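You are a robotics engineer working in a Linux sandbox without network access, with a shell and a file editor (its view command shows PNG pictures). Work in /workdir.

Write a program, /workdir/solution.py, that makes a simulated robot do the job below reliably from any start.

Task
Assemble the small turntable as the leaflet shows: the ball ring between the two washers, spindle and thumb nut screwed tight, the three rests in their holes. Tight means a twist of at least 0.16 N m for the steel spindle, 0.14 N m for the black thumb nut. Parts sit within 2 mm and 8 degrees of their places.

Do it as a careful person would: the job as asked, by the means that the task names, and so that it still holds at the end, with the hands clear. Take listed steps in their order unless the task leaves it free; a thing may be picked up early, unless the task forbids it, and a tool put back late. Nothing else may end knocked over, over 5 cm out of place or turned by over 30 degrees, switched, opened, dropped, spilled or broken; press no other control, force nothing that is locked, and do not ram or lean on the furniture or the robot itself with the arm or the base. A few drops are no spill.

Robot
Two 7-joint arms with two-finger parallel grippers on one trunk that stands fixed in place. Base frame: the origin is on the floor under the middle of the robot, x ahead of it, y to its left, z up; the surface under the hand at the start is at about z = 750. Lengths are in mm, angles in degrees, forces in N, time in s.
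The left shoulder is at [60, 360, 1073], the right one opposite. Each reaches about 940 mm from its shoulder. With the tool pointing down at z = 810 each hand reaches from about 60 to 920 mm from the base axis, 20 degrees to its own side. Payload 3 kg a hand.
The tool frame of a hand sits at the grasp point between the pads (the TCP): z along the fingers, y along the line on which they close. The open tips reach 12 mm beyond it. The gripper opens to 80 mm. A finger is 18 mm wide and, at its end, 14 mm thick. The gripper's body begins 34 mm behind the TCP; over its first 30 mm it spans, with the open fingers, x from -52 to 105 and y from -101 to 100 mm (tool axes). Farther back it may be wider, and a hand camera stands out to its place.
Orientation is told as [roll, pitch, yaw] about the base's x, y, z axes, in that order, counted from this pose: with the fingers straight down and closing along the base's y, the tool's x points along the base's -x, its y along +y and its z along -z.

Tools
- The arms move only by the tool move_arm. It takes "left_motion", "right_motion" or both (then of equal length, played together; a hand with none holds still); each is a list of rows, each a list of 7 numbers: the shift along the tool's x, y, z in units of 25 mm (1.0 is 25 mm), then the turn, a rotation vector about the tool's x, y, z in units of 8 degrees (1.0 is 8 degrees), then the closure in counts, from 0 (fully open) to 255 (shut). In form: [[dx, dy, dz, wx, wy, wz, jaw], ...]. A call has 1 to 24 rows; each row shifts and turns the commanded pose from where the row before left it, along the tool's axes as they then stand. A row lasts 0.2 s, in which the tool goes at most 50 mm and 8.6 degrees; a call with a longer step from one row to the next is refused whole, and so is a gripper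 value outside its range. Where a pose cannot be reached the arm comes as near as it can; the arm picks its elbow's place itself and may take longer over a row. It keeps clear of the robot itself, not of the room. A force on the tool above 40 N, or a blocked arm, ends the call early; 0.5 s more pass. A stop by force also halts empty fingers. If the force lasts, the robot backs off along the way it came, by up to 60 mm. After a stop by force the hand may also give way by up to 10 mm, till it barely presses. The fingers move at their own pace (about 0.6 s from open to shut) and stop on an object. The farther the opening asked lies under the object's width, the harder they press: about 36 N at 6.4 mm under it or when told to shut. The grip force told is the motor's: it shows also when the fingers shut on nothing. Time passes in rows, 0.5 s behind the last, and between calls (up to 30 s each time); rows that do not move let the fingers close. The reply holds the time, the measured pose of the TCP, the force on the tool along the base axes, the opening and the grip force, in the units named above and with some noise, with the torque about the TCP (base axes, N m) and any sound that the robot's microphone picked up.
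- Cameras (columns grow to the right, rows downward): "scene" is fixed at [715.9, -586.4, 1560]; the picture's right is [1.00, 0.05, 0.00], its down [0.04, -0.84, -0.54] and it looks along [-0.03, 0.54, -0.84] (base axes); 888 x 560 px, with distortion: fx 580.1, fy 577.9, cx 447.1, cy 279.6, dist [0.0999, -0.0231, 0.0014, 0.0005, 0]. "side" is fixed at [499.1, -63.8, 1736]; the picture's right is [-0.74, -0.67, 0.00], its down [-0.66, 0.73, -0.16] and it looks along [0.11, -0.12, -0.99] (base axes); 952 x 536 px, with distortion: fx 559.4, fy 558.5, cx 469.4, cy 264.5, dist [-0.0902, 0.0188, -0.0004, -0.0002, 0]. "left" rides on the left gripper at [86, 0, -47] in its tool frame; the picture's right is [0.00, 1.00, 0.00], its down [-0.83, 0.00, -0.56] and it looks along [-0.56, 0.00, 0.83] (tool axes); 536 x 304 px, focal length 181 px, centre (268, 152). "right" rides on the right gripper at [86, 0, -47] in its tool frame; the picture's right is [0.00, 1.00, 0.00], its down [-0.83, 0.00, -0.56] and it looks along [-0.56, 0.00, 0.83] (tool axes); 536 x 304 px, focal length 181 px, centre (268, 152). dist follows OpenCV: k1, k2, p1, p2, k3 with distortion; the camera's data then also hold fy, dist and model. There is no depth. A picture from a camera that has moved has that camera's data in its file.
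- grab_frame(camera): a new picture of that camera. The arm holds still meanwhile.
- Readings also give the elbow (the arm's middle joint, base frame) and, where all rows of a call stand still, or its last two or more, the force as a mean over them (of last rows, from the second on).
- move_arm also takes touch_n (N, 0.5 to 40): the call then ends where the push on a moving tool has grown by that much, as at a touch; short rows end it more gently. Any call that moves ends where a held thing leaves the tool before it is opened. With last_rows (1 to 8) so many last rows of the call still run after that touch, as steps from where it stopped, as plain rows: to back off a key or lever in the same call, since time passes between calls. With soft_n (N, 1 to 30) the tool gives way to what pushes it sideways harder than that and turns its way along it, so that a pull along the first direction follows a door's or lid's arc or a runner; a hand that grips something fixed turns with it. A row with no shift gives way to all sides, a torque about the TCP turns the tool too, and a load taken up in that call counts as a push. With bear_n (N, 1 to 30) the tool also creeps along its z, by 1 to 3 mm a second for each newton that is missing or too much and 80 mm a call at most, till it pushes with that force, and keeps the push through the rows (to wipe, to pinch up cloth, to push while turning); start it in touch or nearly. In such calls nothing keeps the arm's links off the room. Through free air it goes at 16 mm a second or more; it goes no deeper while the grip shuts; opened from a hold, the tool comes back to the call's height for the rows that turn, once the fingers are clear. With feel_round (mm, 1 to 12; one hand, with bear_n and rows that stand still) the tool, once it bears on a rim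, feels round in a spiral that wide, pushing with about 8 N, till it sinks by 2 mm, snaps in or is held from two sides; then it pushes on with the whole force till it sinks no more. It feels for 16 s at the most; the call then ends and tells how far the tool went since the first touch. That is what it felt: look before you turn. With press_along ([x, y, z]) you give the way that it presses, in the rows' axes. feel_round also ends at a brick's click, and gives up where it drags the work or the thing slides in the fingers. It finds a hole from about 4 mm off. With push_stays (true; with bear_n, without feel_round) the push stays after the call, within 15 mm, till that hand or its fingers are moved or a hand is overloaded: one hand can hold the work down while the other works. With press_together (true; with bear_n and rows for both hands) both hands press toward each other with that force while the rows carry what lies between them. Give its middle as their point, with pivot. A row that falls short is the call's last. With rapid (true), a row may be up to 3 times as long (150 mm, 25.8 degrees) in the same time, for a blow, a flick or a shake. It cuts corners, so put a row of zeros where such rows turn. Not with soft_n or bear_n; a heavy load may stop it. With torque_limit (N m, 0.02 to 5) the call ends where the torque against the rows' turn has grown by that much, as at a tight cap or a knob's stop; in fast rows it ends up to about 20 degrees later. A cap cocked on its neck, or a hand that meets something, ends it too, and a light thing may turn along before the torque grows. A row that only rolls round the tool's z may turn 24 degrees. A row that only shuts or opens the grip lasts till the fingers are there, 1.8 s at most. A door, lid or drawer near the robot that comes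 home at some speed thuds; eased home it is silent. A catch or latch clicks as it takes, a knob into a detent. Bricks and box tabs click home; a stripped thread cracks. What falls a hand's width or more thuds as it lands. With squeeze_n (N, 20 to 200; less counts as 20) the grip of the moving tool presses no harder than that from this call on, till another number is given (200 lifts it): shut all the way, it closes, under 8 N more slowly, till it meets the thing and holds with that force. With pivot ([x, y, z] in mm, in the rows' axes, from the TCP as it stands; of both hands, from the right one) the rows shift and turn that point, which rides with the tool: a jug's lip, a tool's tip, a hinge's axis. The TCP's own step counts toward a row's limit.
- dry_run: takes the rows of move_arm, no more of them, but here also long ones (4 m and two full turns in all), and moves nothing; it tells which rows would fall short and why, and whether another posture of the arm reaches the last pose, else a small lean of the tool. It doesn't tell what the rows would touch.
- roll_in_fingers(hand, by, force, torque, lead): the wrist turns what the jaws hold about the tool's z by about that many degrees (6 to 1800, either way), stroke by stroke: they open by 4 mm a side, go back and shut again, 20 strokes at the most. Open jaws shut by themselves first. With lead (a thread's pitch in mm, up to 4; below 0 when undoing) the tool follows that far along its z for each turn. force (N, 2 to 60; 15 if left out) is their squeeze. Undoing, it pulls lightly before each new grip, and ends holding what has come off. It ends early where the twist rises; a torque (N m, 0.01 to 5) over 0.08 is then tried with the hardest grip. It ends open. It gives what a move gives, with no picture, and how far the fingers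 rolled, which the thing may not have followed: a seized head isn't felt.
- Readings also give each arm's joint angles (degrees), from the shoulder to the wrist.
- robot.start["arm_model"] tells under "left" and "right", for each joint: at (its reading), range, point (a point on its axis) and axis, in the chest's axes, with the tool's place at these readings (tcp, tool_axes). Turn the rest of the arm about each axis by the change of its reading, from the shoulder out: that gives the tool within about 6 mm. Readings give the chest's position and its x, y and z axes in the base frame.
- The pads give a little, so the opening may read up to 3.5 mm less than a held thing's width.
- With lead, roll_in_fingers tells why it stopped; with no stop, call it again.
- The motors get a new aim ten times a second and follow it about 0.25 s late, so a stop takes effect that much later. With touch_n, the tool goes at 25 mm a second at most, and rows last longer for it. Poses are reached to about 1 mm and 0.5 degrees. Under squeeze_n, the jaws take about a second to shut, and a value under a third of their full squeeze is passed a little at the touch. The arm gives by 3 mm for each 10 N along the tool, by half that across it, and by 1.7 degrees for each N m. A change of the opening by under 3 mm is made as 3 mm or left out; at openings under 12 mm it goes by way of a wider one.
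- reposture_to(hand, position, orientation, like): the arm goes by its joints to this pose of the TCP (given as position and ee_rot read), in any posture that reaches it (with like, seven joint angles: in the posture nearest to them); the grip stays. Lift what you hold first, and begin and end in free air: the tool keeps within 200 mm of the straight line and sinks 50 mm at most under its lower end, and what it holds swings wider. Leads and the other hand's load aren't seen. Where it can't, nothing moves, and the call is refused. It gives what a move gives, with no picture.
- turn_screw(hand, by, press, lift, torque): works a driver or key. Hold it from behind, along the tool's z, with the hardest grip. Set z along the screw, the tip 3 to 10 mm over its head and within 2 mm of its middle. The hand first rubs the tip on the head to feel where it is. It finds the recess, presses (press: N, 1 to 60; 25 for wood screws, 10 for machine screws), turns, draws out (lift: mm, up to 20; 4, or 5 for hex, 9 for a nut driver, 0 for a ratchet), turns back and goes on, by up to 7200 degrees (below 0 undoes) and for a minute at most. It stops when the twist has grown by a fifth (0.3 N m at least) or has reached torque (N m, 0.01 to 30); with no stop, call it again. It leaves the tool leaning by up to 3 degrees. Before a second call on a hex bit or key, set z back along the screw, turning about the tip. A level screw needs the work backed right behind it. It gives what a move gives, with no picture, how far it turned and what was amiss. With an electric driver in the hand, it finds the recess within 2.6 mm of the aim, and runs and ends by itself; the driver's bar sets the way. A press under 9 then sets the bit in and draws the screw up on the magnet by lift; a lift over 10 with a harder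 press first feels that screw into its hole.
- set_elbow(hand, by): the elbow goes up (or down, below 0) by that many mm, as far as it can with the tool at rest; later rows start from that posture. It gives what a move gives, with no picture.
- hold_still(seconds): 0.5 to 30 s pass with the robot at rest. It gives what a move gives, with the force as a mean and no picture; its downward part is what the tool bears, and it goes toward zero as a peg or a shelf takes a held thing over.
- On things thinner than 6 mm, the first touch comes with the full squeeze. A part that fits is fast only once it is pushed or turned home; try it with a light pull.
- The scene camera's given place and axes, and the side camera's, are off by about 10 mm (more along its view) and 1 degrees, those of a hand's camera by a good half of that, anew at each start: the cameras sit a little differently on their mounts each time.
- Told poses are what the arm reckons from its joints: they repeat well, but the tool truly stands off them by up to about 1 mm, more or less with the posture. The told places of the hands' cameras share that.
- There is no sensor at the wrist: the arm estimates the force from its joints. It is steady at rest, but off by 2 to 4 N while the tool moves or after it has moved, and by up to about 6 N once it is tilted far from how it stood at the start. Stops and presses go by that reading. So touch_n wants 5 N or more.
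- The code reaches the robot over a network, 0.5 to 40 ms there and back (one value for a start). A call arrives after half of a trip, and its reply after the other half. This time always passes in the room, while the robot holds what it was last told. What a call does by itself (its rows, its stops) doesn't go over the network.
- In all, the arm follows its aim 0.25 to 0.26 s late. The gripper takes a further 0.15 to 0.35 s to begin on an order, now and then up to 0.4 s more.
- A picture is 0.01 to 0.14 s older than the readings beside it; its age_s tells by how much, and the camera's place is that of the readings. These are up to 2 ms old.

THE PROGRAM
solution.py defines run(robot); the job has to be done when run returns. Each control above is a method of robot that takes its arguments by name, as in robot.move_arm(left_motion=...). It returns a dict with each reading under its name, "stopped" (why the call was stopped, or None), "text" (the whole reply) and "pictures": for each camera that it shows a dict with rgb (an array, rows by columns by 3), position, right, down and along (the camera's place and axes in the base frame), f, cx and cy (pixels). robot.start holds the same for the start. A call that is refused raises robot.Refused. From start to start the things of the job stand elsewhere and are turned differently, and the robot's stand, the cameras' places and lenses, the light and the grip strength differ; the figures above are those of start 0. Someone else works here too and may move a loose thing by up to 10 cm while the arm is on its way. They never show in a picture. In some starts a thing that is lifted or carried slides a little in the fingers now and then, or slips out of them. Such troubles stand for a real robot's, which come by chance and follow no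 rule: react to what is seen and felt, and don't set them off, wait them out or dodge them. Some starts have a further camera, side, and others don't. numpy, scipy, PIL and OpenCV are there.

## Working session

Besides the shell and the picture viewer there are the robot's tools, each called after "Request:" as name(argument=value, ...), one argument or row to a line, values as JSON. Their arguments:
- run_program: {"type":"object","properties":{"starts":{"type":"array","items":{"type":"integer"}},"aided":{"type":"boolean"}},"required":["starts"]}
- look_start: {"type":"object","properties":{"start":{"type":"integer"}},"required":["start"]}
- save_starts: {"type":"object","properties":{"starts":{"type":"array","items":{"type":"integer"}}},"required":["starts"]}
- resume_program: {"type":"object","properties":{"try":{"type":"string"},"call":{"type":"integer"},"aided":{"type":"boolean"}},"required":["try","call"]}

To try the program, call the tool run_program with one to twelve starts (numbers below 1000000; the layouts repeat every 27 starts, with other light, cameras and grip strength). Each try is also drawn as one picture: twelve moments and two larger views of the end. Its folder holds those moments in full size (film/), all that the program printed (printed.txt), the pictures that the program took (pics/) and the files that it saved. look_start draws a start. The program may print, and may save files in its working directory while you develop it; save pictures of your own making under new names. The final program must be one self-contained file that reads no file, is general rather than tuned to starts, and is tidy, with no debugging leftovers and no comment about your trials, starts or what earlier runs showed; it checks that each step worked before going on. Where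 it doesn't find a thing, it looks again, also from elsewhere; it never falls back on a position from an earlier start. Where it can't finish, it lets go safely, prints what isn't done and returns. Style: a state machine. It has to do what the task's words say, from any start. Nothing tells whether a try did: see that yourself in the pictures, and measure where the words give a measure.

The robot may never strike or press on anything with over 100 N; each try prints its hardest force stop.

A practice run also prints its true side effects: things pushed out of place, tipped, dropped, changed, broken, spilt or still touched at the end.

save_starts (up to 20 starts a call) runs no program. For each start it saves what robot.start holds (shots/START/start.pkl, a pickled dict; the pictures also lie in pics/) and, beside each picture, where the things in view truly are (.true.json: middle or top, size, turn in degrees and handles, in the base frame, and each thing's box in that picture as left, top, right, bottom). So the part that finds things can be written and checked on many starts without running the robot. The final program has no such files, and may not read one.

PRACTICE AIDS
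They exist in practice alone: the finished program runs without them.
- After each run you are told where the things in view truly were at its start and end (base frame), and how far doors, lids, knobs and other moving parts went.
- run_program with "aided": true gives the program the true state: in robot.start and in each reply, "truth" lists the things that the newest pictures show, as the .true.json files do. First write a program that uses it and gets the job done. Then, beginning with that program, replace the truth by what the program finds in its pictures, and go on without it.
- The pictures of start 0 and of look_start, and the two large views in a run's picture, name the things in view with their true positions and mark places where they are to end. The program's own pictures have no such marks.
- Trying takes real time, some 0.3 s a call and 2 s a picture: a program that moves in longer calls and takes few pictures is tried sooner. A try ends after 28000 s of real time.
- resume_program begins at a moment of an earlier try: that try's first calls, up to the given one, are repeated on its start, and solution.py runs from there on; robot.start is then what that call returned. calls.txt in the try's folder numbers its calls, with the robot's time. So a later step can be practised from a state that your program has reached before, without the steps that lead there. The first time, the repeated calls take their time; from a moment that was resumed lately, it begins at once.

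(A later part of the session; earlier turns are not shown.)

```bash
cd /workdir; cat src/e_hand.py src/f_bench.py
```

```text
# --------------------------------------------------------------------------- moving a hand

# A pose of the tool: its yaw about the vertical, and its lean about the line on which the
# fingers close. With a lean above zero the fingers point forward, away from the camera.
Pose = namedtuple("Pose", "place yaw lean")

# A part in the fingers: its shape, and its lower end and its axis in the tool's axes.
Held = namedtuple("Held", "shape offset axis")

TOOL_DOWN = np.diag([-1.0, 1.0, -1.0])
FULL_OPENING, TIP = 80.0, 12.0
ROW_SHIFT, ROW_TURN, MOST_ROWS = 25.0, 8.0, 24
PAUSE = [[0] * 6] * 2
WRIST_BEHIND, WRIST_ASIDE, WRIST_REACH = 207.0, 88.0, 706.0


class Blocked(Exception):
    """A move through what should be free air did not arrive."""


class Dropped(Exception):
    """The held part has left the fingers."""


def tool_axes(pose):
    return turn(pose.yaw * UP) @ turn([0, -pose.lean, 0]) @ TOOL_DOWN


def shifted(pose, by):
    return pose._replace(place=pose.place + by)


def raised(pose, by):
    return shifted(pose, by * UP)


def between(start, goal, share):
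    return Pose(*(a + share * (b - a) for a, b in zip(start, goal)))


def nearest_angle(angle, to):
    return to + (angle - to + 180) % 360 - 180


class Hand:
    """One arm with its gripper and camera. Both hands share one dict of the newest readings."""

    def __init__(self, robot, side, readings):
        self.robot, self.side, self.readings = robot, side, readings
        self.sense = 1 if side == "right" else -1
        self.shoulder = (np.array(readings["chest position"])
                         + robot.start["arm_model"][side]["point"][0])
        self.mount = np.zeros(6)
        self.jaw = 255 * (1 - min(self.width, FULL_OPENING) / FULL_OPENING)
        self.held = None
        self.shunned = []

    @property
    def place(self):
        return np.array(self.readings[f"{self.side}_position"], float)

    @property
    def axes(self):
        angles = self.readings[f"{self.side}_ee_rot"]
        return Rotation.from_euler("xyz", angles, degrees=True).as_matrix() @ TOOL_DOWN

    @property
    def width(self):
        return float(self.readings[f"{self.side}_gripper_width"])

    @property
    def pose(self):
        """The present pose; the last joint tells how far round the yaw has gone."""
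        axes = self.axes
        yaw = bearing(axes[:, 1]) - 90
        last_joint = self.readings[f"{self.side}_joint angles"][6]
        wound = self.azimuth(self.place) - self.sense * last_joint
        lean = np.degrees(np.arctan2(axes[:, 2] @ heading(yaw), -axes[2, 2]))
        return Pose(self.place, nearest_angle(yaw, wound), lean)

    @property
    def held_end(self):
        return self.place + self.axes @ self.held.offset

    def azimuth(self, place):
        return bearing(place - self.shoulder)

    def within_turn(self, pose):
        """The same pose with its yaw counted as the last joint has to go; None past its ends."""
        middle = self.azimuth(pose.place) + 45 * self.sense
        yaw = nearest_angle(pose.yaw, middle)
        return pose._replace(yaw=yaw) if abs(yaw - middle) <= 150 else None

    def spare_reach(self, pose):
        along = tool_axes(pose)[:, 2]
        flange = pose.place - WRIST_BEHIND * along - self.shoulder
        wrist = flange - WRIST_ASIDE * unit(flange - (flange @ along) * along)
        return WRIST_REACH - float(np.linalg.norm(wrist))

    def rows_through(self, poses):
        place, axes, rows = self.place, self.axes, []
        for pose in poses:
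            swing = Rotation.from_matrix(axes.T @ tool_axes(pose)).as_rotvec(degrees=True)
            rows.append([*((pose.place - place) @ axes / ROW_SHIFT), *(swing / ROW_TURN)])
            place, axes = pose.place, tool_axes(pose)
        return rows

    def motion(self, rows):
        return {f"{self.side}_motion": [[*map(float, row), self.jaw] for row in rows]}

    def reaches(self, pose):
        """Whether the arm can come down to a pose from above."""
        over = raised(pose, 70)
        way = [between(self.pose, over, share) for share in np.arange(1, 13) / 12] + [pose]
        reply = self.robot.dry_run(**self.motion(self.rows_through(way)))
        dev_note("dry", pose, reply["text"][:150].replace("\n", " | "))  # DEV
        return "fall short" not in reply["text"]

    def command(self, name, **arguments):
        reply = getattr(self.robot, name)(**arguments)
        self.readings.update(reply)
        return reply

    def play(self, rows, **options):
        """Run rows of shift and turn; tell whether all of them ran."""
        for first in range(0, len(rows), MOST_ROWS):
            motion = self.motion(rows[first:first + MOST_ROWS])
            stopped = self.command("move_arm", **motion, **options)["stopped"] or ""
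            if self.held and (self.width < 4 or "left the tool" in stopped):
                raise Dropped
            if stopped:
                return False
        return True

    def move(self, goal, stride=45.0):
        """Go straight to a pose, easing in and out, and come to rest."""
        start = self.pose
        stride = min(stride, 30.0) if self.held else stride
        swing = np.hypot(goal.yaw - start.yaw, goal.lean - start.lean)
        count = 1 + int(1.3 * max(np.linalg.norm(goal.place - start.place) / stride, swing / 7.5))
        even = np.arange(1, count + 1) / count
        shares = even - 0.25 * np.sin(2 * np.pi * even) / (2 * np.pi)
        arrived = self.play(self.rows_through(between(start, goal, s) for s in shares) + PAUSE)
        if not arrived or np.linalg.norm(self.place - goal.place) > 15:
            self.shunned.append(goal)
            raise Blocked(f"the {self.side} hand did not get to {np.round(goal.place)}")

    def rise_to(self, z, stride=45.0):
        if z > self.place[2] + 1:
            self.move(raised(self.pose, z - self.place[2]), stride)

    def centre_on(self, place, within):
        """Trim the TCP's place. The joints stick in very short moves, so each try is a detour."""
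        detour = np.array([2.0, 2.0, 2.0])
        for count in range(1, 9):
            if apart(self.place, place) <= within:
                break
            back = at_height(place - self.place, 0) / min(count, 3) - detour
            rows = [[*(shift @ self.axes / ROW_SHIFT), 0, 0, 0] for shift in (detour, back)]
            self.play(rows + PAUSE)

    def feel_to(self, goal, force, stride=5.0):
        """Go toward a pose till the tool meets so much force; tell by how much it stays above."""
        start = self.pose
        count = 1 + int(np.linalg.norm(goal.place - start.place) / stride)
        way = [between(start, goal, share) for share in np.arange(1, count + 1) / count]
        self.play(self.rows_through(way), touch_n=force)
        return float(self.place[2] - goal.place[2])

    def feel_down(self, z, force, stride=5.0):
        """Go straight down till the tool meets so much force; tell by how much it stays above z."""
        depth = self.place[2] - z
        count = 1 + int(abs(depth) / stride)
        row = [*(-depth / count * self.axes[2] / ROW_SHIFT), 0, 0, 0]
        self.play([row] * count, touch_n=force)
        return float(self.place[2] - z)

    def feel_round(self, reach):
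        """Bear down on a rim and feel round for the opening."""
        self.play(PAUSE, bear_n=10, feel_round=reach, press_along=(-self.axes[2]).tolist())

    def set_opening(self, opening):
        self.held = None
        self.jaw = float(255 * (1 - opening / FULL_OPENING))
        self.play(PAUSE[:1])

    def roll(self, by, thread):
        """Turn a threaded part. Tells how far the fingers rolled and the twist that ended it."""
        self.held = None
        reply = self.command("roll_in_fingers", hand=self.side, by=by, force=15,
                             torque=thread.torque, lead=float(np.sign(by) * thread.pitch))
        dev_roll(self, reply)  # DEV
        stopped = reply["stopped"] or ""
        slipped = re.search(r"about ([\d.]+) N m", stopped)
        twist = float(slipped[1]) if slipped else thread.torque * ("torque asked" in stopped)
        return abs(reply["fingers rolled"]), twist

    def view_of(self, picture):
        view = View(picture, (self.place, self.axes), self.mount)
        view.cover_fingers(self.width)
        return view

    def look(self):
        return self.view_of(self.robot.grab_frame(camera=self.side)["pictures"][self.side])

    def see_held(self, view):
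        """Follow the held part where it has slid or swung in the fingers, and mask it."""
        shape, axes = self.held.shape, self.axes
        leeway = 8 if abs(self.pose.lean) > STEEP else 0
        slides = box_corners(np.arange(-leeway, leeway + 0.1, 0.5), [0], np.arange(-22, 3, 0.5))
        slides = slides @ turn(self.pose.yaw * UP).T
        found = []
        for swing in (0, -7, 7, -14, 14, -22, 22, -32, 32):
            rotation = axes @ turn([0, swing, 0])
            place, axis = self.place + rotation @ self.held.offset, rotation @ self.held.axis
            scores = match(shape, view, place, slides, axis, least_share=0)
            scores = np.nan_to_num(scores) + 0.1 * (abs(slides[:, 2]) < 1) + 0.12 * (swing == 0)
            found.append((scores.max(), swing, place + slides[scores.argmax()], axis))
        _, swing, place, axis = max(found, key=lambda entry: entry[0])
        spread = (2, 0, 1) if leeway else (0, 0, 5)
        seen = fit(shape, [view], place, axis, spread, (0, 3 if swing else 0),
                   turn(self.pose.yaw * UP))
        dev_note("held", (seen.place - self.held_end) @ turn(self.pose.yaw * UP), "swing", swing, seen.quality, [f[0] for f in found])  # DEV
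        if seen.quality > 0.4 and (swing or leeway or abs(seen.place - self.held_end)[2] > 1.5):
            self.held = Held(shape, (seen.place - self.place) @ axes, seen.axis @ axes)
        view.cover_shape(shape, self.held_end, axes @ self.held.axis)
# --------------------------------------------------------------------------- what is on the table

# A step: the heights over the table of the part's lower end, where it first meets its
# counterpart and where it ends.
Step = namedtuple("Step", "kind mouth seat")
STEPS = (Step("spindle", 34, 25), Step("washer", 84, 46), Step("ring", 84, 50),
         Step("washer", 84, 56), Step("head", 84, 60), Step("nut", 92.3, 84.3),
         Step("rest", 69, 60), Step("rest", 69, 60), Step("rest", 69, 60))
HOLES, HOLE_CIRCLE = range(3), 50.0


@dataclass(eq=False)
class Part:
    """A loose part: the middle of its lower end, its axis, and whether it has gone astray."""

    kind: str
    place: np.ndarray
    axis: np.ndarray = field(default_factory=UP.copy)
    strayed: bool = False

    @property
    def shape(self):
        return SHAPES[self.kind]

    @property
    def middle(self):
        return self.place + self.shape.height / 2 * self.axis


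def surface(shape, place, axis=UP, spacing=6.0):
    """Points on a shape's walls and top faces."""
    points = []
    for bore, radius, bottom, top in shape.solids:
        circles = [(radius, z) for z in np.linspace(bottom, top, 2 + int((top - bottom) / spacing))]
        circles += [(r, top) for r in np.arange(radius - spacing, bore, -spacing)]
        for r, z in circles:
            angles = np.linspace(0, 2 * np.pi, 8 + int(2 * np.pi * r / spacing), endpoint=False)
            points.append(np.column_stack([r * np.cos(angles), r * np.sin(angles), z + 0 * angles]))
    return place + np.vstack(points) @ frame_about(axis).T


class Bench:
    """What is known of the things on the table and of how far the turntable is built."""

    def __init__(self):
        self.foot = None
        self.loose = []
        self.holder = self.leaflet = np.zeros((0, 3))
        self.spots = []
        self.done = 0
        self.head_turn = 0.0
        self.filled = []

    @property
    def step(self):
        return STEPS[self.done]

    def stack(self, extra=0, head=HEAD):
        """The shape of the foot with the parts on it, but for the rests."""
        steps = [step for step in STEPS[:self.done + extra] if step.kind != "rest"]
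        shape = FOOT.hidden() if any(step.kind == "head" for step in steps) else FOOT
        for step in steps:
            part = head.on_any_ground() if step.kind == "head" else SHAPES[step.kind].hidden()
            shape += part.raised(step.seat)
        return shape

    def hole_place(self, hole, turned=0.0):
        angle = self.head_turn + turned + 120 * hole
        return self.foot + HOLE_CIRCLE * heading(angle) + STEPS[-1].seat * UP

    def target(self, hole):
        """Where the lower end of this step's part is to end."""
        return self.foot + self.step.seat * UP if hole is None else self.hole_place(hole)

    def others(self, part):
        """All parts but this one, loose or built in."""
        built = [Part(step.kind, self.foot + step.seat * UP)
                 for step in STEPS[:self.done] if step.kind != "rest"]
        built += [Part("rest", self.hole_place(hole)) for hole in self.filled]
        return built + [other for other in self.loose if other is not part]

    def low_things(self, without=None):
        """Points on all that stands on the table, but for the leaflet."""
        parts = [Part("foot", self.foot)] + self.others(without)
        return np.vstack([self.holder] + [surface(p.shape, p.place, p.axis) for p in parts])

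    def obstacles(self, without=None):
        return np.vstack([self.low_things(without), self.leaflet])

    def free_spots(self, part):
        """Places on the table with room for a part, the roomiest first."""
        points = self.obstacles(part)
        spots = [(a + b) / 2 for a, b in combinations_with_replacement(self.spots, 2)]
        room = [np.linalg.norm((points - spot)[:, :2], axis=1).min() for spot in spots]
        needed = max(part.shape.radius, part.shape.height) + 8
        return [spots[i] for i in np.argsort(room)[::-1] if room[i] > needed]

    def see_leaflet(self, views):
        found = search_leaflet(views, self.foot)
        if found:
            shares = box_corners(np.linspace(-0.5, 0.5, 36), np.linspace(0, 1, 25), [0])
            self.leaflet = leaflet_sheet(*found, shares[:, 0], shares[:, 1])

    def see_parts(self, views):
        """Find the holder and all the parts; tell the name of what is not seen."""
        area = area_round(self.foot, 450)
        found = search_holder(views, area)
        if not found:
            return "holder"
        middle, yaw = found
        parts = [Part(kind, place) for (kind, *_), place in zip(HOLDER, holder_places(*found))]
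        for part in parts:
            best, _ = max((find(part.shape, view, part.place, 9) for view in views
                           if view.error == min(other.error for other in views)),
                          key=lambda entry: entry[1])
            dev_note("stock", part.kind, best.place - part.place, best.quality, _)  # DEV
            part.place = best.place if best.quality > 0.6 else part.place
        for kind, shape, least in (("head", HEAD_FROM_AFAR, 0.8), ("nut", NUT, 0.8)):
            taken = [(self.foot, 75)] + [(part.place, part.shape.radius + 12) for part in parts]
            ranked = search(shape, views, area, TABLE_Z, taken)
            dev_note("stock", kind, ranked[:2])  # DEV
            if not ranked or ranked[0][0] < least:
                return kind
            parts.append(Part(kind, ranked[0][1]))
        half = HOLDER_SIZE / 2
        top = box_corners(np.linspace(-half[0], half[0], 24), np.linspace(-half[1], half[1], 37),
                          [HOLDER_SIZE[2]]) @ turn(yaw * UP).T + middle
        pegs = [surface(PEG, at_height(part.place, TABLE_Z)) for part in parts
                if part.kind in ("washer", "ring")]
        self.holder, self.loose = np.vstack([top, *pegs]), parts
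        self.spots = [at_height(place, TABLE_Z) for place in [self.foot] + [p.place for p in parts]]
        return None

    def see_stack(self, view, extra=0):
        """Find the exact place of what is built so far; tell whether it is seen."""
        sighting, score = find(self.stack(extra), view, self.foot, 30, step=1.5, least_share=0.2)
        dev_note("stack", sighting.place - self.foot, sighting.quality, score)  # DEV
        seen = sighting.quality > 0.5 and score > 0.35
        if seen:
            self.foot = sighting.place
        return seen

    def see_holes(self, view, filled, aim=None):
        """Find how the head is turned, by its open holes and by the rests in the others.

        What error is left is put into the foot's place, so that the hole aimed at is exact."""
        turns = np.arange(0, 360, 2)
        open_, taken = (np.nan_to_num([match(shape, view, self.hole_place(0, angle), HERE)[0]
                                       for angle in turns], nan=0.3) for shape in (HOLE, REST))
        total = sum(np.roll(taken if hole in filled else open_, -60 * hole) for hole in HOLES)
        best = np.argmax(total + 0.1 * np.cos(np.radians(turns)) + 0.1 * (turns == 0))
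        dev_note("holes", turns[best], total.max(), np.sort(total)[-30])  # DEV
        self.head_turn += turns[best]
        for hole in sorted(set(HOLES) - set(filled), key=lambda hole: hole == aim):
            seen = fit(HOLE, [view], self.hole_place(hole))
            dev_note("hole", hole, seen.place - self.hole_place(hole), seen.quality)  # DEV
            if seen.quality > 0.6 and apart(seen.place, self.hole_place(hole)) < 3:
                self.head_turn = bearing(seen.place - self.foot) - 120 * hole
                if hole == aim:
                    self.foot = self.foot + seen.place - self.hole_place(hole)
```

```bash
cd /workdir; cat src/g_plan.py
```

```text
# --------------------------------------------------------------------------- choosing poses

# A grip: the part's width, the heights on it that the pads may take (the best first), and how
# far beyond the TCP they take it.
Grip = namedtuple("Grip", "width heights depth")
GRIPS = {"spindle": Grip(20, (41, 34, 48), 0), "washer": Grip(40, (2,), 4),
         "ring": Grip(40, (3,), 3), "head": Grip(42, (17,), 6), "nut": Grip(28, (7,), 7),
         "rest": Grip(16, (25, 19, 31), 0)}

# A thread: its pitch, the twist to ask for and the twist that counts as tight (N m).
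Thread = namedtuple("Thread", "pitch torque tight")
THREADS = {"spindle": Thread(1.5, 0.28, 0.16), "nut": Thread(1.25, 0.26, 0.14)}
SAFETY = 1.15

# Heights: the top of the low things on the table, and those of the TCP for looking and parking.
LOW_TOP, CLOSE_VIEW, HUNTING_VIEW, HIGH_VIEW, PARKED = (
    TABLE_Z + z for z in (100, 140, 155, 250, 320))

# Palm, camera, the palm's back and wrist, as ranges along the tool's x, y and z.
BODY = (((-34, 34), (-102, 102), (-130, -35)), ((30, 108), (-27, 27), (-130, -35)),
        ((-53, -30), (-45, 45), (-130, -34)), ((-60, 60), (-60, 60), (-270, -130)))
LEAST_GAP, AMPLE_GAP = 1.5, 15.0
WIDE_PLAY, NARROW_PLAY = 16.0, 8.0
YAWS = np.arange(0, 360, 15)
LEANS = (0, 8, -8, 15, -15, 22, -22, 30, -30)
SET_DOWN_LEANS = (-30, 15)
CHANGE_COST, SET_DOWN_COST = 10.0, 200.0

Choice = namedtuple("Choice", "cost pose detail", defaults=(None,))
NO_CHOICE = Choice(np.inf, None)
Pick = namedtuple("Pick", "hand opening height hole")


def hand_boxes(openings):
    """The hand's body and what its fingers sweep between two openings: box, axis, low and high."""
    boxes = list(BODY)
    for side in (-1, 1):
        for half, thick, z in ((9, 14, (-10, TIP - 1.2)), (11, 27, (-35, -10))):
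            boxes.append(((-half, half), sorted(side * (np.array(openings) / 2 + [0, thick])), z))
    return np.array(boxes, float)


def depths(pose, boxes):
    """How far each box reaches under the TCP."""
    return -(boxes * tool_axes(pose)[2][:, None]).min(2).sum(1)


def gaps(pose, points, openings=(0, FULL_OPENING)):
    """How far each of the hand's boxes stays from these points and from the table."""
    boxes, local = hand_boxes(openings), (points - pose.place) @ tool_axes(pose)
    outside = np.maximum(boxes[:, None, :, 0] - local, local - boxes[:, None, :, 1])
    nearest = np.linalg.norm(np.maximum(outside, 0), axis=2).min(1, initial=np.inf)
    return np.minimum(nearest, pose.place[2] - depths(pose, boxes) - TABLE_Z)


def hang(pose, held):
    """How far the lowest point of the hand, or of what it holds, lies under the TCP."""
    lowest = depths(pose, hand_boxes((0, FULL_OPENING))).max()
    if held:
        points = surface(held.shape, held.offset, held.axis) @ tool_axes(pose).T
        lowest = max(lowest, -points[:, 2].min())
    return float(lowest)


def poses_round(spot, offset, yaws, lean, openings, points, most_lift=0):
    """Poses that bring an offset in the tool's axes down to a spot, rated by their crowding.

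    A pose that does not clear the points is lifted a little, or else left out."""
    points = points[np.linalg.norm((points - spot)[:, :2], axis=1) < 150 + 2 * abs(lean)]
    choices = []
    for yaw in yaws:
        pose = Pose(spot, yaw, lean)
        pose = shifted(pose, -tool_axes(pose) @ offset)
        for lift in np.arange(0, most_lift + 0.1):
            room = gaps(raised(pose, lift), points, openings)
            if room.min() < LEAST_GAP:
                continue
            if all(gaps(raised(pose, lift + up), points, openings).min() > 0 for up in (20, 45)):
                crowding = np.sum(np.maximum(1 - room / AMPLE_GAP, 0) ** 2)
                choices.append(Choice(10 * crowding + lift, raised(pose, lift)))
            break
    return choices


def rated_for(hand, choices):
    """The choices that this hand can take, with its effort added to their cost, the best first."""
    rated = []
    for cost, pose, detail in choices:
        pose = hand.within_turn(pose)
        if pose is None:
            continue
        over = raised(pose, max(CLOSE_VIEW + 25 - pose.place[2], 45))
        spare = min(hand.spare_reach(pose), hand.spare_reach(over))
        swing = abs(pose.yaw - hand.azimuth(pose.place))
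        failures = sum(apart(pose.place, other.place) < 30 and abs(pose.yaw - other.yaw) < 25
                       for other in hand.shunned)
        if spare >= 0 and (abs(pose.lean) < STEEP or swing <= 125):
            cost += swing / 60 + max(0.0, 15 - spare) / 2 + 30 * failures
            rated.append(Choice(cost, pose, detail))
    return sorted(rated, key=lambda choice: choice.cost)


def easiest(hand, choices):
    """The best choice that the hand reaches; a pose that leans far is tried in a dry run."""
    return next((choice for choice in rated_for(hand, choices)[:8]
                 if abs(choice.pose.lean) < 25 or hand.reaches(choice.pose)), NO_CHOICE)


def grasp_of(place, axes, part, height):
    """How a part comes to sit in fingers at this place; they centre it and set it square."""
    axis = unit(part.axis @ axes * [1, 0, 1])
    spot = (part.place + height * part.axis - place) @ axes * [1, 0, 1]
    return Held(IN_THE_AIR[part.kind], spot - height * axis, axis)


def upright_lean(held):
    """The lean of the tool that sets the held part upright."""
    return float(np.degrees(np.arctan2(-held.axis[0], -held.axis[2])))


def plan_goal(bench, hand, part, held, holes, yaws=YAWS):
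    """The pose that sets a held part where the hand lets go of it, and into which hole."""
    step, lean, width = bench.step, upright_lean(held), GRIPS[part.kind].width
    if not -93 < lean < 35:
        return NO_CHOICE
    points, choices = bench.obstacles(part), []
    for hole in holes:
        spot = bench.target(hole) + (step.mouth - step.seat) * (part.kind in THREADS) * UP
        nearness = -apart(spot, hand.shoulder) / 10 + apart(bench.foot, hand.shoulder) / 10 + 5
        choices += [Choice(cost + nearness + (lean / 15) ** 2, pose, hole) for cost, pose, _ in
                    poses_round(spot, held.offset, yaws, lean, (width - 2, width + WIDE_PLAY),
                                points, 14 if part.kind in ("washer", "ring") else 0)]
    return easiest(hand, choices)


def grasps(bench, part):
    """Rated poses that take a part, each with its opening and the height taken on the part."""
    grip, points = GRIPS[part.kind], bench.obstacles()
    slender = part.shape.height > 2 * part.shape.radius
    skews = {yaw: abs(part.axis @ heading(yaw + 90)) for yaw in YAWS + bearing(part.axis)}
    yaws = [yaw for yaw, skew in skews.items() if skew < (0.52 if slender else 0.12)]
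    heights = grip.heights if part.strayed else grip.heights[:1]
    for lean, play, height in product(LEANS, (WIDE_PLAY, NARROW_PLAY), heights):
        extra = abs(lean) / 2 + 25 * (play == NARROW_PLAY) + abs(height - grip.heights[0])
        for cost, pose, _ in poses_round(part.place + height * part.axis, grip.depth * UP, yaws,
                                         lean, [grip.width + play] * 2, points, 11 - grip.depth):
            yield Choice(cost + extra + 60 * skews[pose.yaw], pose, (grip.width + play, height))


def plan_pick(bench, hands, part, holes):
    """The best way to take a part and bring it to its place; hands[0] is the one at work.

    A grasp that cannot set the part upright serves to lay it down elsewhere, at a cost."""
    choices, best = list(grasps(bench, part)), NO_CHOICE
    for hand in hands:
        goals = {}
        for cost, pose, (opening, height) in rated_for(hand, choices):
            cost += CHANGE_COST * (hand is not hands[0])
            if cost >= best.cost:
                break
            held = grasp_of(pose.place, tool_axes(pose), part, height)
            lean = round(upright_lean(held))
            if (lean, height) not in goals:
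                goals[lean, height] = plan_goal(bench, hand, part, held, holes)
            goal = goals[lean, height]
            cost += min(goal.cost, SET_DOWN_COST + abs(lean - np.clip(lean, *SET_DOWN_LEANS)) / 4)
            if cost < best.cost and (abs(pose.lean) < 25 or hand.reaches(pose)):
                hole = goal.detail if goal.pose else holes[0]
                best = Choice(cost, pose, Pick(hand, opening, height, hole))
    return best


def plan_set_down(bench, hand, part):
    """A pose just over a free spot, from which the held part can be taken up in a better way."""
    held, lean = hand.held, upright_lean(hand.held)
    lying = part.shape.height > 2 * part.shape.radius and abs(lean) > STEEP
    lean = 0.0 if lying else float(np.clip(lean, *SET_DOWN_LEANS))
    points, choices = bench.obstacles(part), []
    for rank, spot in enumerate(bench.free_spots(part)[:12]):
        facing = hand.azimuth(spot) + 180 * (held.axis[0] < 0)
        yaws = facing + np.arange(-45, 46, 15) if lying else YAWS
        over = spot + (hang(Pose(spot, 0, lean), held) + 10) * UP
        choices += [Choice(cost + rank, pose) for cost, pose, _ in
                    poses_round(over, 0 * UP, yaws, lean, (0, FULL_OPENING), points)]
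    return easiest(hand, choices)
```

```bash
cd /workdir; cat src/h_job.py
```

```text
# --------------------------------------------------------------------------- the job

HEADROOM = 25.0
NEAREST_X = 330.0
MOST_VISITS = 10

# The parts that slide over the spindle, and the least quality at which a hunted part is believed.
SLEEVES = ("washer", "ring", "head")
BELIEVED = {"spindle": 0.36, "washer": 0.5, "ring": 0.4, "head": 0.45, "nut": 0.6, "rest": 0.45}


class State(Enum):
    SURVEY = auto()
    CALIBRATE = auto()
    TAKE_STOCK = auto()
    PLAN = auto()
    APPROACH = auto()
    GRASP = auto()
    ALIGN = auto()
    SEAT = auto()
    SCREW = auto()
    PRESS = auto()
    INSPECT = auto()
    VERIFY = auto()
    RECOVER = auto()
    HUNT = auto()
    SET_DOWN = auto()
    RETREAT = auto()
    FINISH = auto()
    GIVE_UP = auto()
    END = auto()


class Job:
    """The state machine. Each state is the method of its name and returns the next state."""

    def __init__(self, robot):
        self.robot = robot
        readings = dict(robot.start)
        self.hands = [Hand(robot, side, readings) for side in ("right", "left")]
        self.bench = Bench()
        self.overviews = []
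        self.part = self.hole = self.pick = self.goal = None
        self.sighted = self.placed = False
        self.twist = 0.0
        self.empty_grasps = []
        self.unverified = list(HOLES)
        self.visits = Counter()
        self.attempt = 0
        self.trouble = ""

    @property
    def hand(self):
        """The hand at work; the other one is parked."""
        return self.hands[0]

    def run(self, state=State.SURVEY):
        while state is not State.END:
            self.attempt = self.visits[state]
            self.visits[state] += 1
            if self.attempt >= MOST_VISITS:
                state = self.fail(f"{state.name} was tried {MOST_VISITS} times")
            dev_state(self, state)  # DEV
            try:
                state = getattr(self, state.name.lower())()
            except Dropped:
                state = State.RECOVER
            except (Blocked, self.robot.Refused) as error:
                print(f"{state.name} was cut short: {error}")
                dev_note("BLOCKED", str(error), str(self.hand.readings["stopped"]), self.hand.pose)  # DEV
                state = State.RETREAT

    def carry_on(self):
        """The state that follows from how things stand."""
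        if self.bench.foot is None:
            return State.SURVEY
        if self.hand.held:
            return State.ALIGN
        if not self.sighted:
            return State.CALIBRATE
        if not self.bench.spots:
            return State.TAKE_STOCK
        if self.bench.done == len(STEPS):
            return State.VERIFY
        if self.placed:
            return State.PRESS if self.part.kind in SLEEVES else State.INSPECT
        return State.PLAN

    def fail(self, trouble):
        self.trouble = trouble
        return State.GIVE_UP

    def once_more(self, state, otherwise):
        """Try a state a second time before turning to another one."""
        return otherwise if self.attempt % 2 else state

    def open_holes(self):
        if self.bench.step.kind != "rest":
            return [None]
        return [hole for hole in HOLES if hole not in self.bench.filled]

    # ---- moves

    def drawn_in(self, hand, pose):
        """The pose, moved toward the shoulder till it is in reach and clear of the leaflet."""
        while pose.place[0] > NEAREST_X and (hand.spare_reach(pose) < 0 or gaps(
                pose, self.bench.leaflet).min() < AMPLE_GAP):
            pose = shifted(pose, -5 * heading(hand.azimuth(pose.place)))
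        return pose

    def travel(self, goal, hand=None):
        """Go to a pose over the low things on the table, and round the leaflet."""
        hand = hand or self.hand
        shares = np.linspace(0, 1, 5)
        clear = LOW_TOP + HEADROOM + max(hang(between(hand.pose, goal, share), hand.held)
                                         for share in shares)
        hand.rise_to(clear)
        start, over = hand.pose, raised(goal, max(clear - goal.place[2], 0))
        for share in shares[1:-1]:
            straight = between(start, over, share)
            bent = self.drawn_in(hand, straight)
            if apart(bent.place, straight.place) > 1:
                hand.move(bent)
        hand.move(over)
        if clear > goal.place[2]:
            hand.move(goal)

    def park(self, hand, inward=0):
        place = at_height(hand.shoulder + [390, (inward - 60) * hand.sense, 0], PARKED)
        self.travel(Pose(place, inward / 4 * hand.sense, 0), hand)

    def engage(self, hand):
        """Make this the hand at work. Each arm has its own error, so it sights the foot anew."""
        other = next(other for other in self.hands if other is not hand)
        self.park(other)
        self.hands, self.sighted = [hand, other], False

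    def hand_over(self, margin):
        """Change hands if this one has too little reach to spare over the target."""
        pose = Pose(at_height(self.bench.target(self.hole), CLOSE_VIEW), 0, 0)
        mine, other = (min(hand.spare_reach(pose), margin) for hand in self.hands)
        if other > mine:
            self.let_go()
            self.engage(self.hands[1])
        return other > mine

    def view_from(self, spot, swing, back, aside=0, z=CLOSE_VIEW):
        """Look at a spot from so far back and aside, with the hand swung round by so much."""
        hand = self.hand
        yaw = hand.azimuth(spot) + swing * hand.sense
        place = at_height(spot, z) - back * heading(yaw) + aside * hand.sense * heading(yaw + 90)
        place[0] = max(place[0], NEAREST_X)
        self.travel(self.drawn_in(hand, Pose(place, yaw, 0)))
        return hand.look()

    def straddle(self, pose):
        """Bring the open fingers down round a part; tell whether nothing was in their way."""
        self.hand.move(raised(pose, 25))
        self.hand.centre_on(pose.place, 0.5)
        return self.hand.feel_down(pose.place[2], 8) < 2.5

    def let_go(self):
        self.hand.set_opening(GRIPS[self.part.kind].width + WIDE_PLAY)

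    def lay_down(self):
        """Put the held part on a free spot of the table, or else on what is under it."""
        hand = self.hand
        pose = plan_set_down(self.bench, hand, self.part).pose
        if pose:
            self.travel(raised(pose, 25))
        hand.feel_down(TABLE_Z + hang(hand.pose, None) - 1, 7, stride=3)
        self.part.place, self.part.strayed = at_height(hand.place, TABLE_Z), True
        self.let_go()

    def look_for(self, spot):
        """Look round a spot from three sides for the part, in whatever way it lies."""
        bench = self.bench
        views = [self.view_from(spot, swing + 15 * (self.attempt % 3), 70, z=HUNTING_VIEW)
                 for swing in (-60, 20, 100)]
        grounds = [(area_round(spot, 150), TABLE_Z + 10)]
        if apart(spot, bench.foot) < 200:
            grounds += [(area_round(bench.foot, 75), TABLE_Z + z)
                        for z in range(30, int(bench.stack().height), 23)]
        taken = [other.middle for other in bench.others(self.part)]
        taken += [a for a, b in combinations(self.empty_grasps, 2) if apart(a, b) < 3]
        return hunt(self.part.kind, views, grounds, taken)

    # ---- states: getting to know the table

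    def survey(self):
        """Find the foot, or what is built on it, in the pictures of all cameras."""
        pictures = self.robot.start["pictures"]
        if self.attempt or self.bench.foot is not None:
            for hand in self.hands:
                self.park(hand, inward=50 * (self.attempt % 4))
            pictures = {name: self.robot.grab_frame(camera=name)["pictures"][name]
                        for name in pictures}
        self.overviews = [hand.view_of(pictures[hand.side]) for hand in self.hands]
        self.overviews += [View(pictures[name]) for name in ("scene", "side") if name in pictures]
        shape = self.bench.stack(self.placed, HEAD_FROM_AFAR)
        ranked = search(shape, self.overviews, WORKSPACE, TABLE_Z)
        dev_note("survey", ranked[:2])  # DEV
        if not ranked or ranked[0][0] < 0.7:
            return State.SURVEY
        self.bench.foot = foot = ranked[0][1]
        self.engage(self.hand if self.part else min(
            self.hands, key=lambda hand: apart(hand.shoulder, foot) - 100 * hand.sense))
        return self.carry_on()

    def calibrate(self):
        """Learn how the hand's camera sits on its mount, by seeing the foot from four sides."""
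        hand, bench = self.hand, self.bench
        shape, views, places = bench.stack(self.placed), [], [bench.foot]
        for swing, back, aside in ((-70, 50, -40), (10, 70, -50), (90, 35, 50), (170, 10, -30)):
            views.append(self.view_from(places[-1], swing - 10 * (self.attempt % 3), back, aside))
            sighting, score = find(shape, views[-1], places[-1], 50, step=2)
            dev_note("cal", sighting.place, sighting.quality, score)  # DEV
            if score < 0.25:
                return State.SURVEY
            places.append(sighting.place)
        foot, share = calibrate(hand.mount, shape, views, places[1:])
        dev_note("mount", hand.mount, foot, share)  # DEV
        if share < 0.7:
            hand.mount[:] = 0
            return State.CALIBRATE
        bench.foot, self.sighted = foot, True
        return self.carry_on()

    def take_stock(self):
        """Find the leaflet and every part, with more views from elsewhere if one is missing."""
        bench, swing = self.bench, 30 + 25 * (self.attempt % 3)
        views = [self.view_from(bench.foot, side * swing, 170 + 30 * self.attempt, z=HIGH_VIEW)
                 for side in (-1, 1)]
        self.overviews += views
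        if not len(bench.leaflet):
            bench.see_leaflet(views)
        missing = bench.see_parts(self.overviews)
        if missing:
            print(f"The {missing} is not in sight.")
        if missing or not (len(bench.leaflet) or self.attempt >= 2):
            return State.TAKE_STOCK
        return self.carry_on()

    # ---- states: fitting a part

    def plan(self):
        """Choose the part, the hand and the grasp for the next step."""
        bench = self.bench
        parts = sorted((part for part in bench.loose if part.kind == bench.step.kind),
                       key=lambda part: part.strayed)
        for self.part in parts:
            self.pick = plan_pick(bench, self.hands, self.part, self.open_holes())
            dev_note("plan", self.pick.cost, self.pick.pose, self.pick.detail and (self.pick.detail.hand.side, *self.pick.detail[1:]))  # DEV
            if self.pick.pose:
                self.hole = self.pick.detail.hole
                if self.pick.detail.hand is not self.hand:
                    self.engage(self.pick.detail.hand)
                return State.APPROACH if self.sighted else State.CALIBRATE
        return State.HUNT

    def approach(self):
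        """Come over the part and see whether it still stands where it stood."""
        part, hand, pose = self.part, self.hand, self.pick.pose
        self.travel(raised(pose, 50))
        hand.set_opening(self.pick.detail.opening)
        view = hand.look()
        if part.strayed:
            scores = match(looks(part.kind, part.axis), view, part.place, square_grid(2, 1),
                           part.axis, least_share=0)
            dev_note("stray", scores.max())  # DEV
            return State.GRASP if np.nan_to_num(scores).max() > 0.25 else State.HUNT
        sighting, score = find(part.shape, view, part.place, 20)
        shift = sighting.place - part.place
        dev_note("part", shift, sighting.quality, score)  # DEV
        if sighting.quality < 0.5 or score < 0.45:
            return State.HUNT
        part.place = sighting.place
        self.pick = self.pick._replace(pose=shifted(pose, shift))
        return State.GRASP if np.linalg.norm(shift) < 6 else State.PLAN

    def grasp(self):
        """Take the part; the opening tells whether it is the part that is in the fingers."""
        part, hand = self.part, self.hand
        if not self.straddle(self.pick.pose):
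            dev_note("early touch", hand.place - self.pick.pose.place)  # DEV
            hand.shunned.append(self.pick.pose)
            return self.once_more(State.PLAN, State.HUNT)
        hand.set_opening(0)
        dev_note("grasp", hand.place - self.pick.pose.place, hand.width, hand.readings[f"{hand.side}_gripper_force"])  # DEV
        if not -4 < hand.width - GRIPS[part.kind].width < 2.5:
            if hand.width < 4:
                self.empty_grasps.append(part.middle)
            hand.shunned.append(self.pick.pose)
            hand.set_opening(self.pick.detail.opening)
            return State.HUNT
        hand.held = grasp_of(hand.place, hand.axes, part, self.pick.detail.height)
        hand.move(raised(hand.pose, 15), stride=6)
        return State.ALIGN

    def align(self):
        """Hold the part over its place, and see both the part and the place."""
        hand, bench, part = self.hand, self.bench, self.part
        _, pose, hole = plan_goal(bench, hand, part, hand.held, self.open_holes())
        dev_note("goal", _, pose, hole)  # DEV
        if pose is None or abs(hand.width - GRIPS[part.kind].width) > 5:
            return State.SET_DOWN
        self.hole = hole
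        hover = raised(self.at_mouth(pose), 35)
        self.travel(shifted(hover, 70 * heading(pose.yaw)) if abs(pose.lean) > STEEP else hover)
        view = hand.look()
        hand.see_held(view)
        for filled in bench.filled:
            view.cover_shape(REST, bench.hole_place(filled))
        # The head hides the stack, whose place is known from the step before.
        if part.kind != "head" and not bench.see_stack(view):
            hand.shunned.append(pose)
            return self.once_more(State.ALIGN, State.SURVEY)
        if part.kind == "rest":
            bench.see_holes(view, bench.filled, hole)
        self.goal = plan_goal(bench, hand, part, hand.held, [hole], [pose.yaw]).pose
        return State.SEAT if self.goal else State.ALIGN

    def at_mouth(self, pose):
        """The pose, at the height where the held part first meets its counterpart."""
        end = pose.place + tool_axes(pose) @ self.hand.held.offset
        return raised(pose, TABLE_Z + self.bench.step.mouth - end[2])

    def seat(self):
        """Lower the part by feel: a thread onto its mouth, anything else down to its seat."""
        hand, (kind, mouth, seat) = self.hand, self.bench.step
        entry = self.at_mouth(self.goal)
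        hand.move(raised(entry, 24))
        if hand.feel_to(raised(entry, 3), 8) < 2:
            hand.centre_on(entry.place, 0.3)
        dev_note("entry", hand.place - entry.place)  # DEV
        if kind in ("washer", "ring"):
            hand.feel_down(self.goal.place[2], 7, stride=2)
            dev_note("seat", hand.held_end[2] - TABLE_Z - seat)  # DEV
            self.placed = True
            self.let_go()
            return State.PRESS
        if kind in THREADS:
            aim, beyond, force, highest = mouth, 15, 7, mouth + 2.5
        else:
            aim, beyond, force, highest = seat, 4.5, 12, mouth - 4
        borne = hand.feel_down(self.goal.place[2] - beyond, force, stride=2) > 1.8
        dev_note("seat", borne, hand.held_end - at_height(self.bench.target(self.hole), TABLE_Z + aim), hand.readings[f"{hand.side}_force"], str(hand.readings["stopped"])[:20])  # DEV
        if hand.held_end[2] > TABLE_Z + aim + 2:
            hand.see_held(hand.look())
        if hand.held_end[2] > TABLE_Z + highest and kind not in THREADS:
            hand.feel_round(5)
            dev_note("felt", hand.held_end - self.bench.target(self.hole), hand.readings["text"].split("\n")[-3:])  # DEV
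        height = hand.held_end[2] - TABLE_Z
        if not borne or height > highest:
            self.sighted = kind != "head"
            return State.ALIGN if self.sighted else State.SET_DOWN
        self.placed = True
        self.part.place = at_height(self.bench.target(self.hole), TABLE_Z + aim)
        if kind not in THREADS or abs(self.goal.lean) > 3:
            self.let_go()
        if kind in THREADS:
            return State.SCREW
        return State.PRESS if height > seat + 1.5 else State.INSPECT

    def screw(self):
        """Roll the part in till the twist stops it, following it down between the rolls."""
        if self.hand_over(margin=15):
            return self.carry_on()
        hand, bench, part = self.hand, self.bench, self.part
        grip, thread, seat = GRIPS[part.kind], THREADS[part.kind], bench.target(None)
        over_end = grip.heights[0] + grip.depth
        if not hand.held:
            pose = easiest(hand, poses_round(part.place, over_end * UP, YAWS, 0, (
                grip.width, grip.width + WIDE_PLAY), bench.obstacles(part), 2)).pose
            if pose is None:
                return self.fail(f"the {part.kind} cannot be reached to turn it")
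            self.travel(raised(pose, 45))
            self.let_go()
            if not self.straddle(pose):
                return State.INSPECT
        left = part.place[2] - seat[2]
        for _ in range(6):
            rolled, self.twist = hand.roll(850, thread)
            left = max(left - rolled / 360 * thread.pitch, 0)
            if self.twist and left > 3:
                # It binds far above its seat: back it off, so that it can take the thread anew.
                left += hand.roll(-360, thread)[0] / 360 * thread.pitch
                self.twist = 0.0
            self.let_go()
            if self.twist >= SAFETY * thread.tight:
                break
            hand.centre_on(seat, 0.6)
            hand.feel_down(seat[2] + left + over_end, 8)
        return State.INSPECT

    def press(self):
        """Push the part home with the fingertips; how far they get tells whether it is there."""
        if self.hand_over(margin=5):
            return self.carry_on()
        hand, part = self.hand, self.part
        top = self.bench.target(self.hole) + (part.shape.height + TIP) * UP
        pose = easiest(hand, [Choice(0, Pose(top, hand.pose.yaw + side, 0))
                              for side in (-90, 90)]).pose
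        if pose is None:
            return self.fail(f"the {part.kind} cannot be reached to press it")
        self.travel(pose._replace(place=at_height(top, LOW_TOP + TIP + 10)))
        hand.set_opening(24 if part.kind in SLEEVES else 0)
        hand.centre_on(top, 0.6)
        high = hand.feel_down(top[2] - 4, 9 + 3 * self.attempt, stride=4) - 4
        dev_note("press", high, hand.width, hand.place - top, str(hand.readings["stopped"])[:20])  # DEV
        hand.move(raised(hand.pose, 4))
        hand.set_opening(40)
        if high > 1.7:
            return self.once_more(State.PRESS, State.HUNT)
        return State.INSPECT if high > -2.2 else State.HUNT

    def inspect(self):
        """Look at what is built, and at how high and straight the new part stands in it."""
        bench, part = self.bench, self.part
        view = self.view_from(bench.target(self.hole), 50 * (self.attempt % 3),
                              10 if part.kind == "rest" else 40)
        if not bench.see_stack(view, extra=1):
            return self.once_more(State.INSPECT, State.SURVEY)
        filled = bench.filled + [self.hole] * (part.kind == "rest")
        if bench.done >= [step.kind for step in STEPS].index("head"):
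            bench.see_holes(view, filled)
        if part.kind not in SLEEVES:
            target = bench.target(self.hole)
            seen = gauge(part.shape.on_any_ground(), view, target)
            dev_note("inspect", seen.place - target, tilt_of(seen.axis), seen.quality)  # DEV
            if seen.quality < 0.6 or tilt_of(seen.axis) > 12:
                return self.once_more(State.INSPECT, State.HUNT)
            part.place = at_height(target, seen.place[2])
            home = seen.place[2] - target[2] < 1.8
            if part.kind in THREADS:
                if not home or self.twist < SAFETY * THREADS[part.kind].tight:
                    return State.SCREW
                print(f"The {part.kind} is tight: the twist rose to {self.twist:.2f} N m.")
            elif not home:
                return State.PRESS
        bench.loose.remove(part)
        bench.filled, bench.done = filled, bench.done + 1
        self.placed, self.twist, self.hole = False, 0.0, None
        self.visits.clear()
        return self.carry_on()

    def verify(self):
        """Inspect each rest once more, since fitting one may have disturbed another."""
        if not self.unverified:
            return State.FINISH
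        bench = self.bench
        self.hole, self.placed = self.unverified.pop(), True
        self.part = Part("rest", bench.hole_place(self.hole))
        bench.loose.append(self.part)
        bench.filled.remove(self.hole)
        bench.done -= 1
        return State.INSPECT

    # ---- states: when things go wrong

    def recover(self):
        """The part has left the fingers. Over its place, it may have fallen into it."""
        hand, part = self.hand, self.part
        print(f"The {part.kind} has slipped out of the fingers.")
        dev_note("DROPPED", hand.place, str(hand.readings["stopped"]))  # DEV
        self.let_go()
        part.place, part.strayed = at_height(hand.place, TABLE_Z), True
        self.placed = apart(hand.place, self.bench.target(self.hole)) < 12
        return self.carry_on() if self.placed else State.HUNT

    def hunt(self):
        """Find the part anew: round where it was last, and then farther off."""
        part, least = self.part, BELIEVED[self.part.kind]
        self.placed = False
        farther = [part.place + 200 * heading(angle) for angle in range(0, 360, 60)]
        for spot in [part.place] + [spot for spot in farther if spot[0] > NEAREST_X]:
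            sighting = self.look_for(spot)
            if sighting.quality > 0.7 * least and apart(sighting.place, spot) > 70:
                sighting = self.look_for(sighting.place)
            dev_note("truth", dev_truth([part.kind]))  # DEV
            if sighting.quality > least:
                part.place, part.axis, part.strayed = sighting.place, sighting.axis, True
                dev_note("found", part.middle, part.axis)  # DEV
                return self.carry_on()
        return self.fail(f"the {part.kind} is nowhere to be seen")

    def set_down(self):
        """Lay down a part that cannot be fitted as it is held."""
        self.lay_down()
        return State.HUNT

    def retreat(self):
        """Get clear after a move that did not go through; that pose is avoided from now on."""
        if self.placed:
            self.let_go()
        self.hand.rise_to(min(self.hand.place[2] + 30, PARKED), stride=10)
        return self.carry_on()

    # ---- states: the end

    def finish(self):
        self.park(self.hand)
        print("The turntable is assembled.")
        return State.END

    def give_up(self):
        mishaps = (Blocked, Dropped, self.robot.Refused)
        with suppress(*mishaps):
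            if self.hand.held and not self.placed:
                self.lay_down()
        with suppress(*mishaps):
            if self.part:
                self.let_go()
            self.park(self.hand)
        left = ", ".join(step.kind for step in STEPS[self.bench.done:]) or "nothing"
        print(f"Not finished: {self.trouble}. Still to fit: {left}.")
        return State.END


def run(robot):
    Job(robot).run()
```

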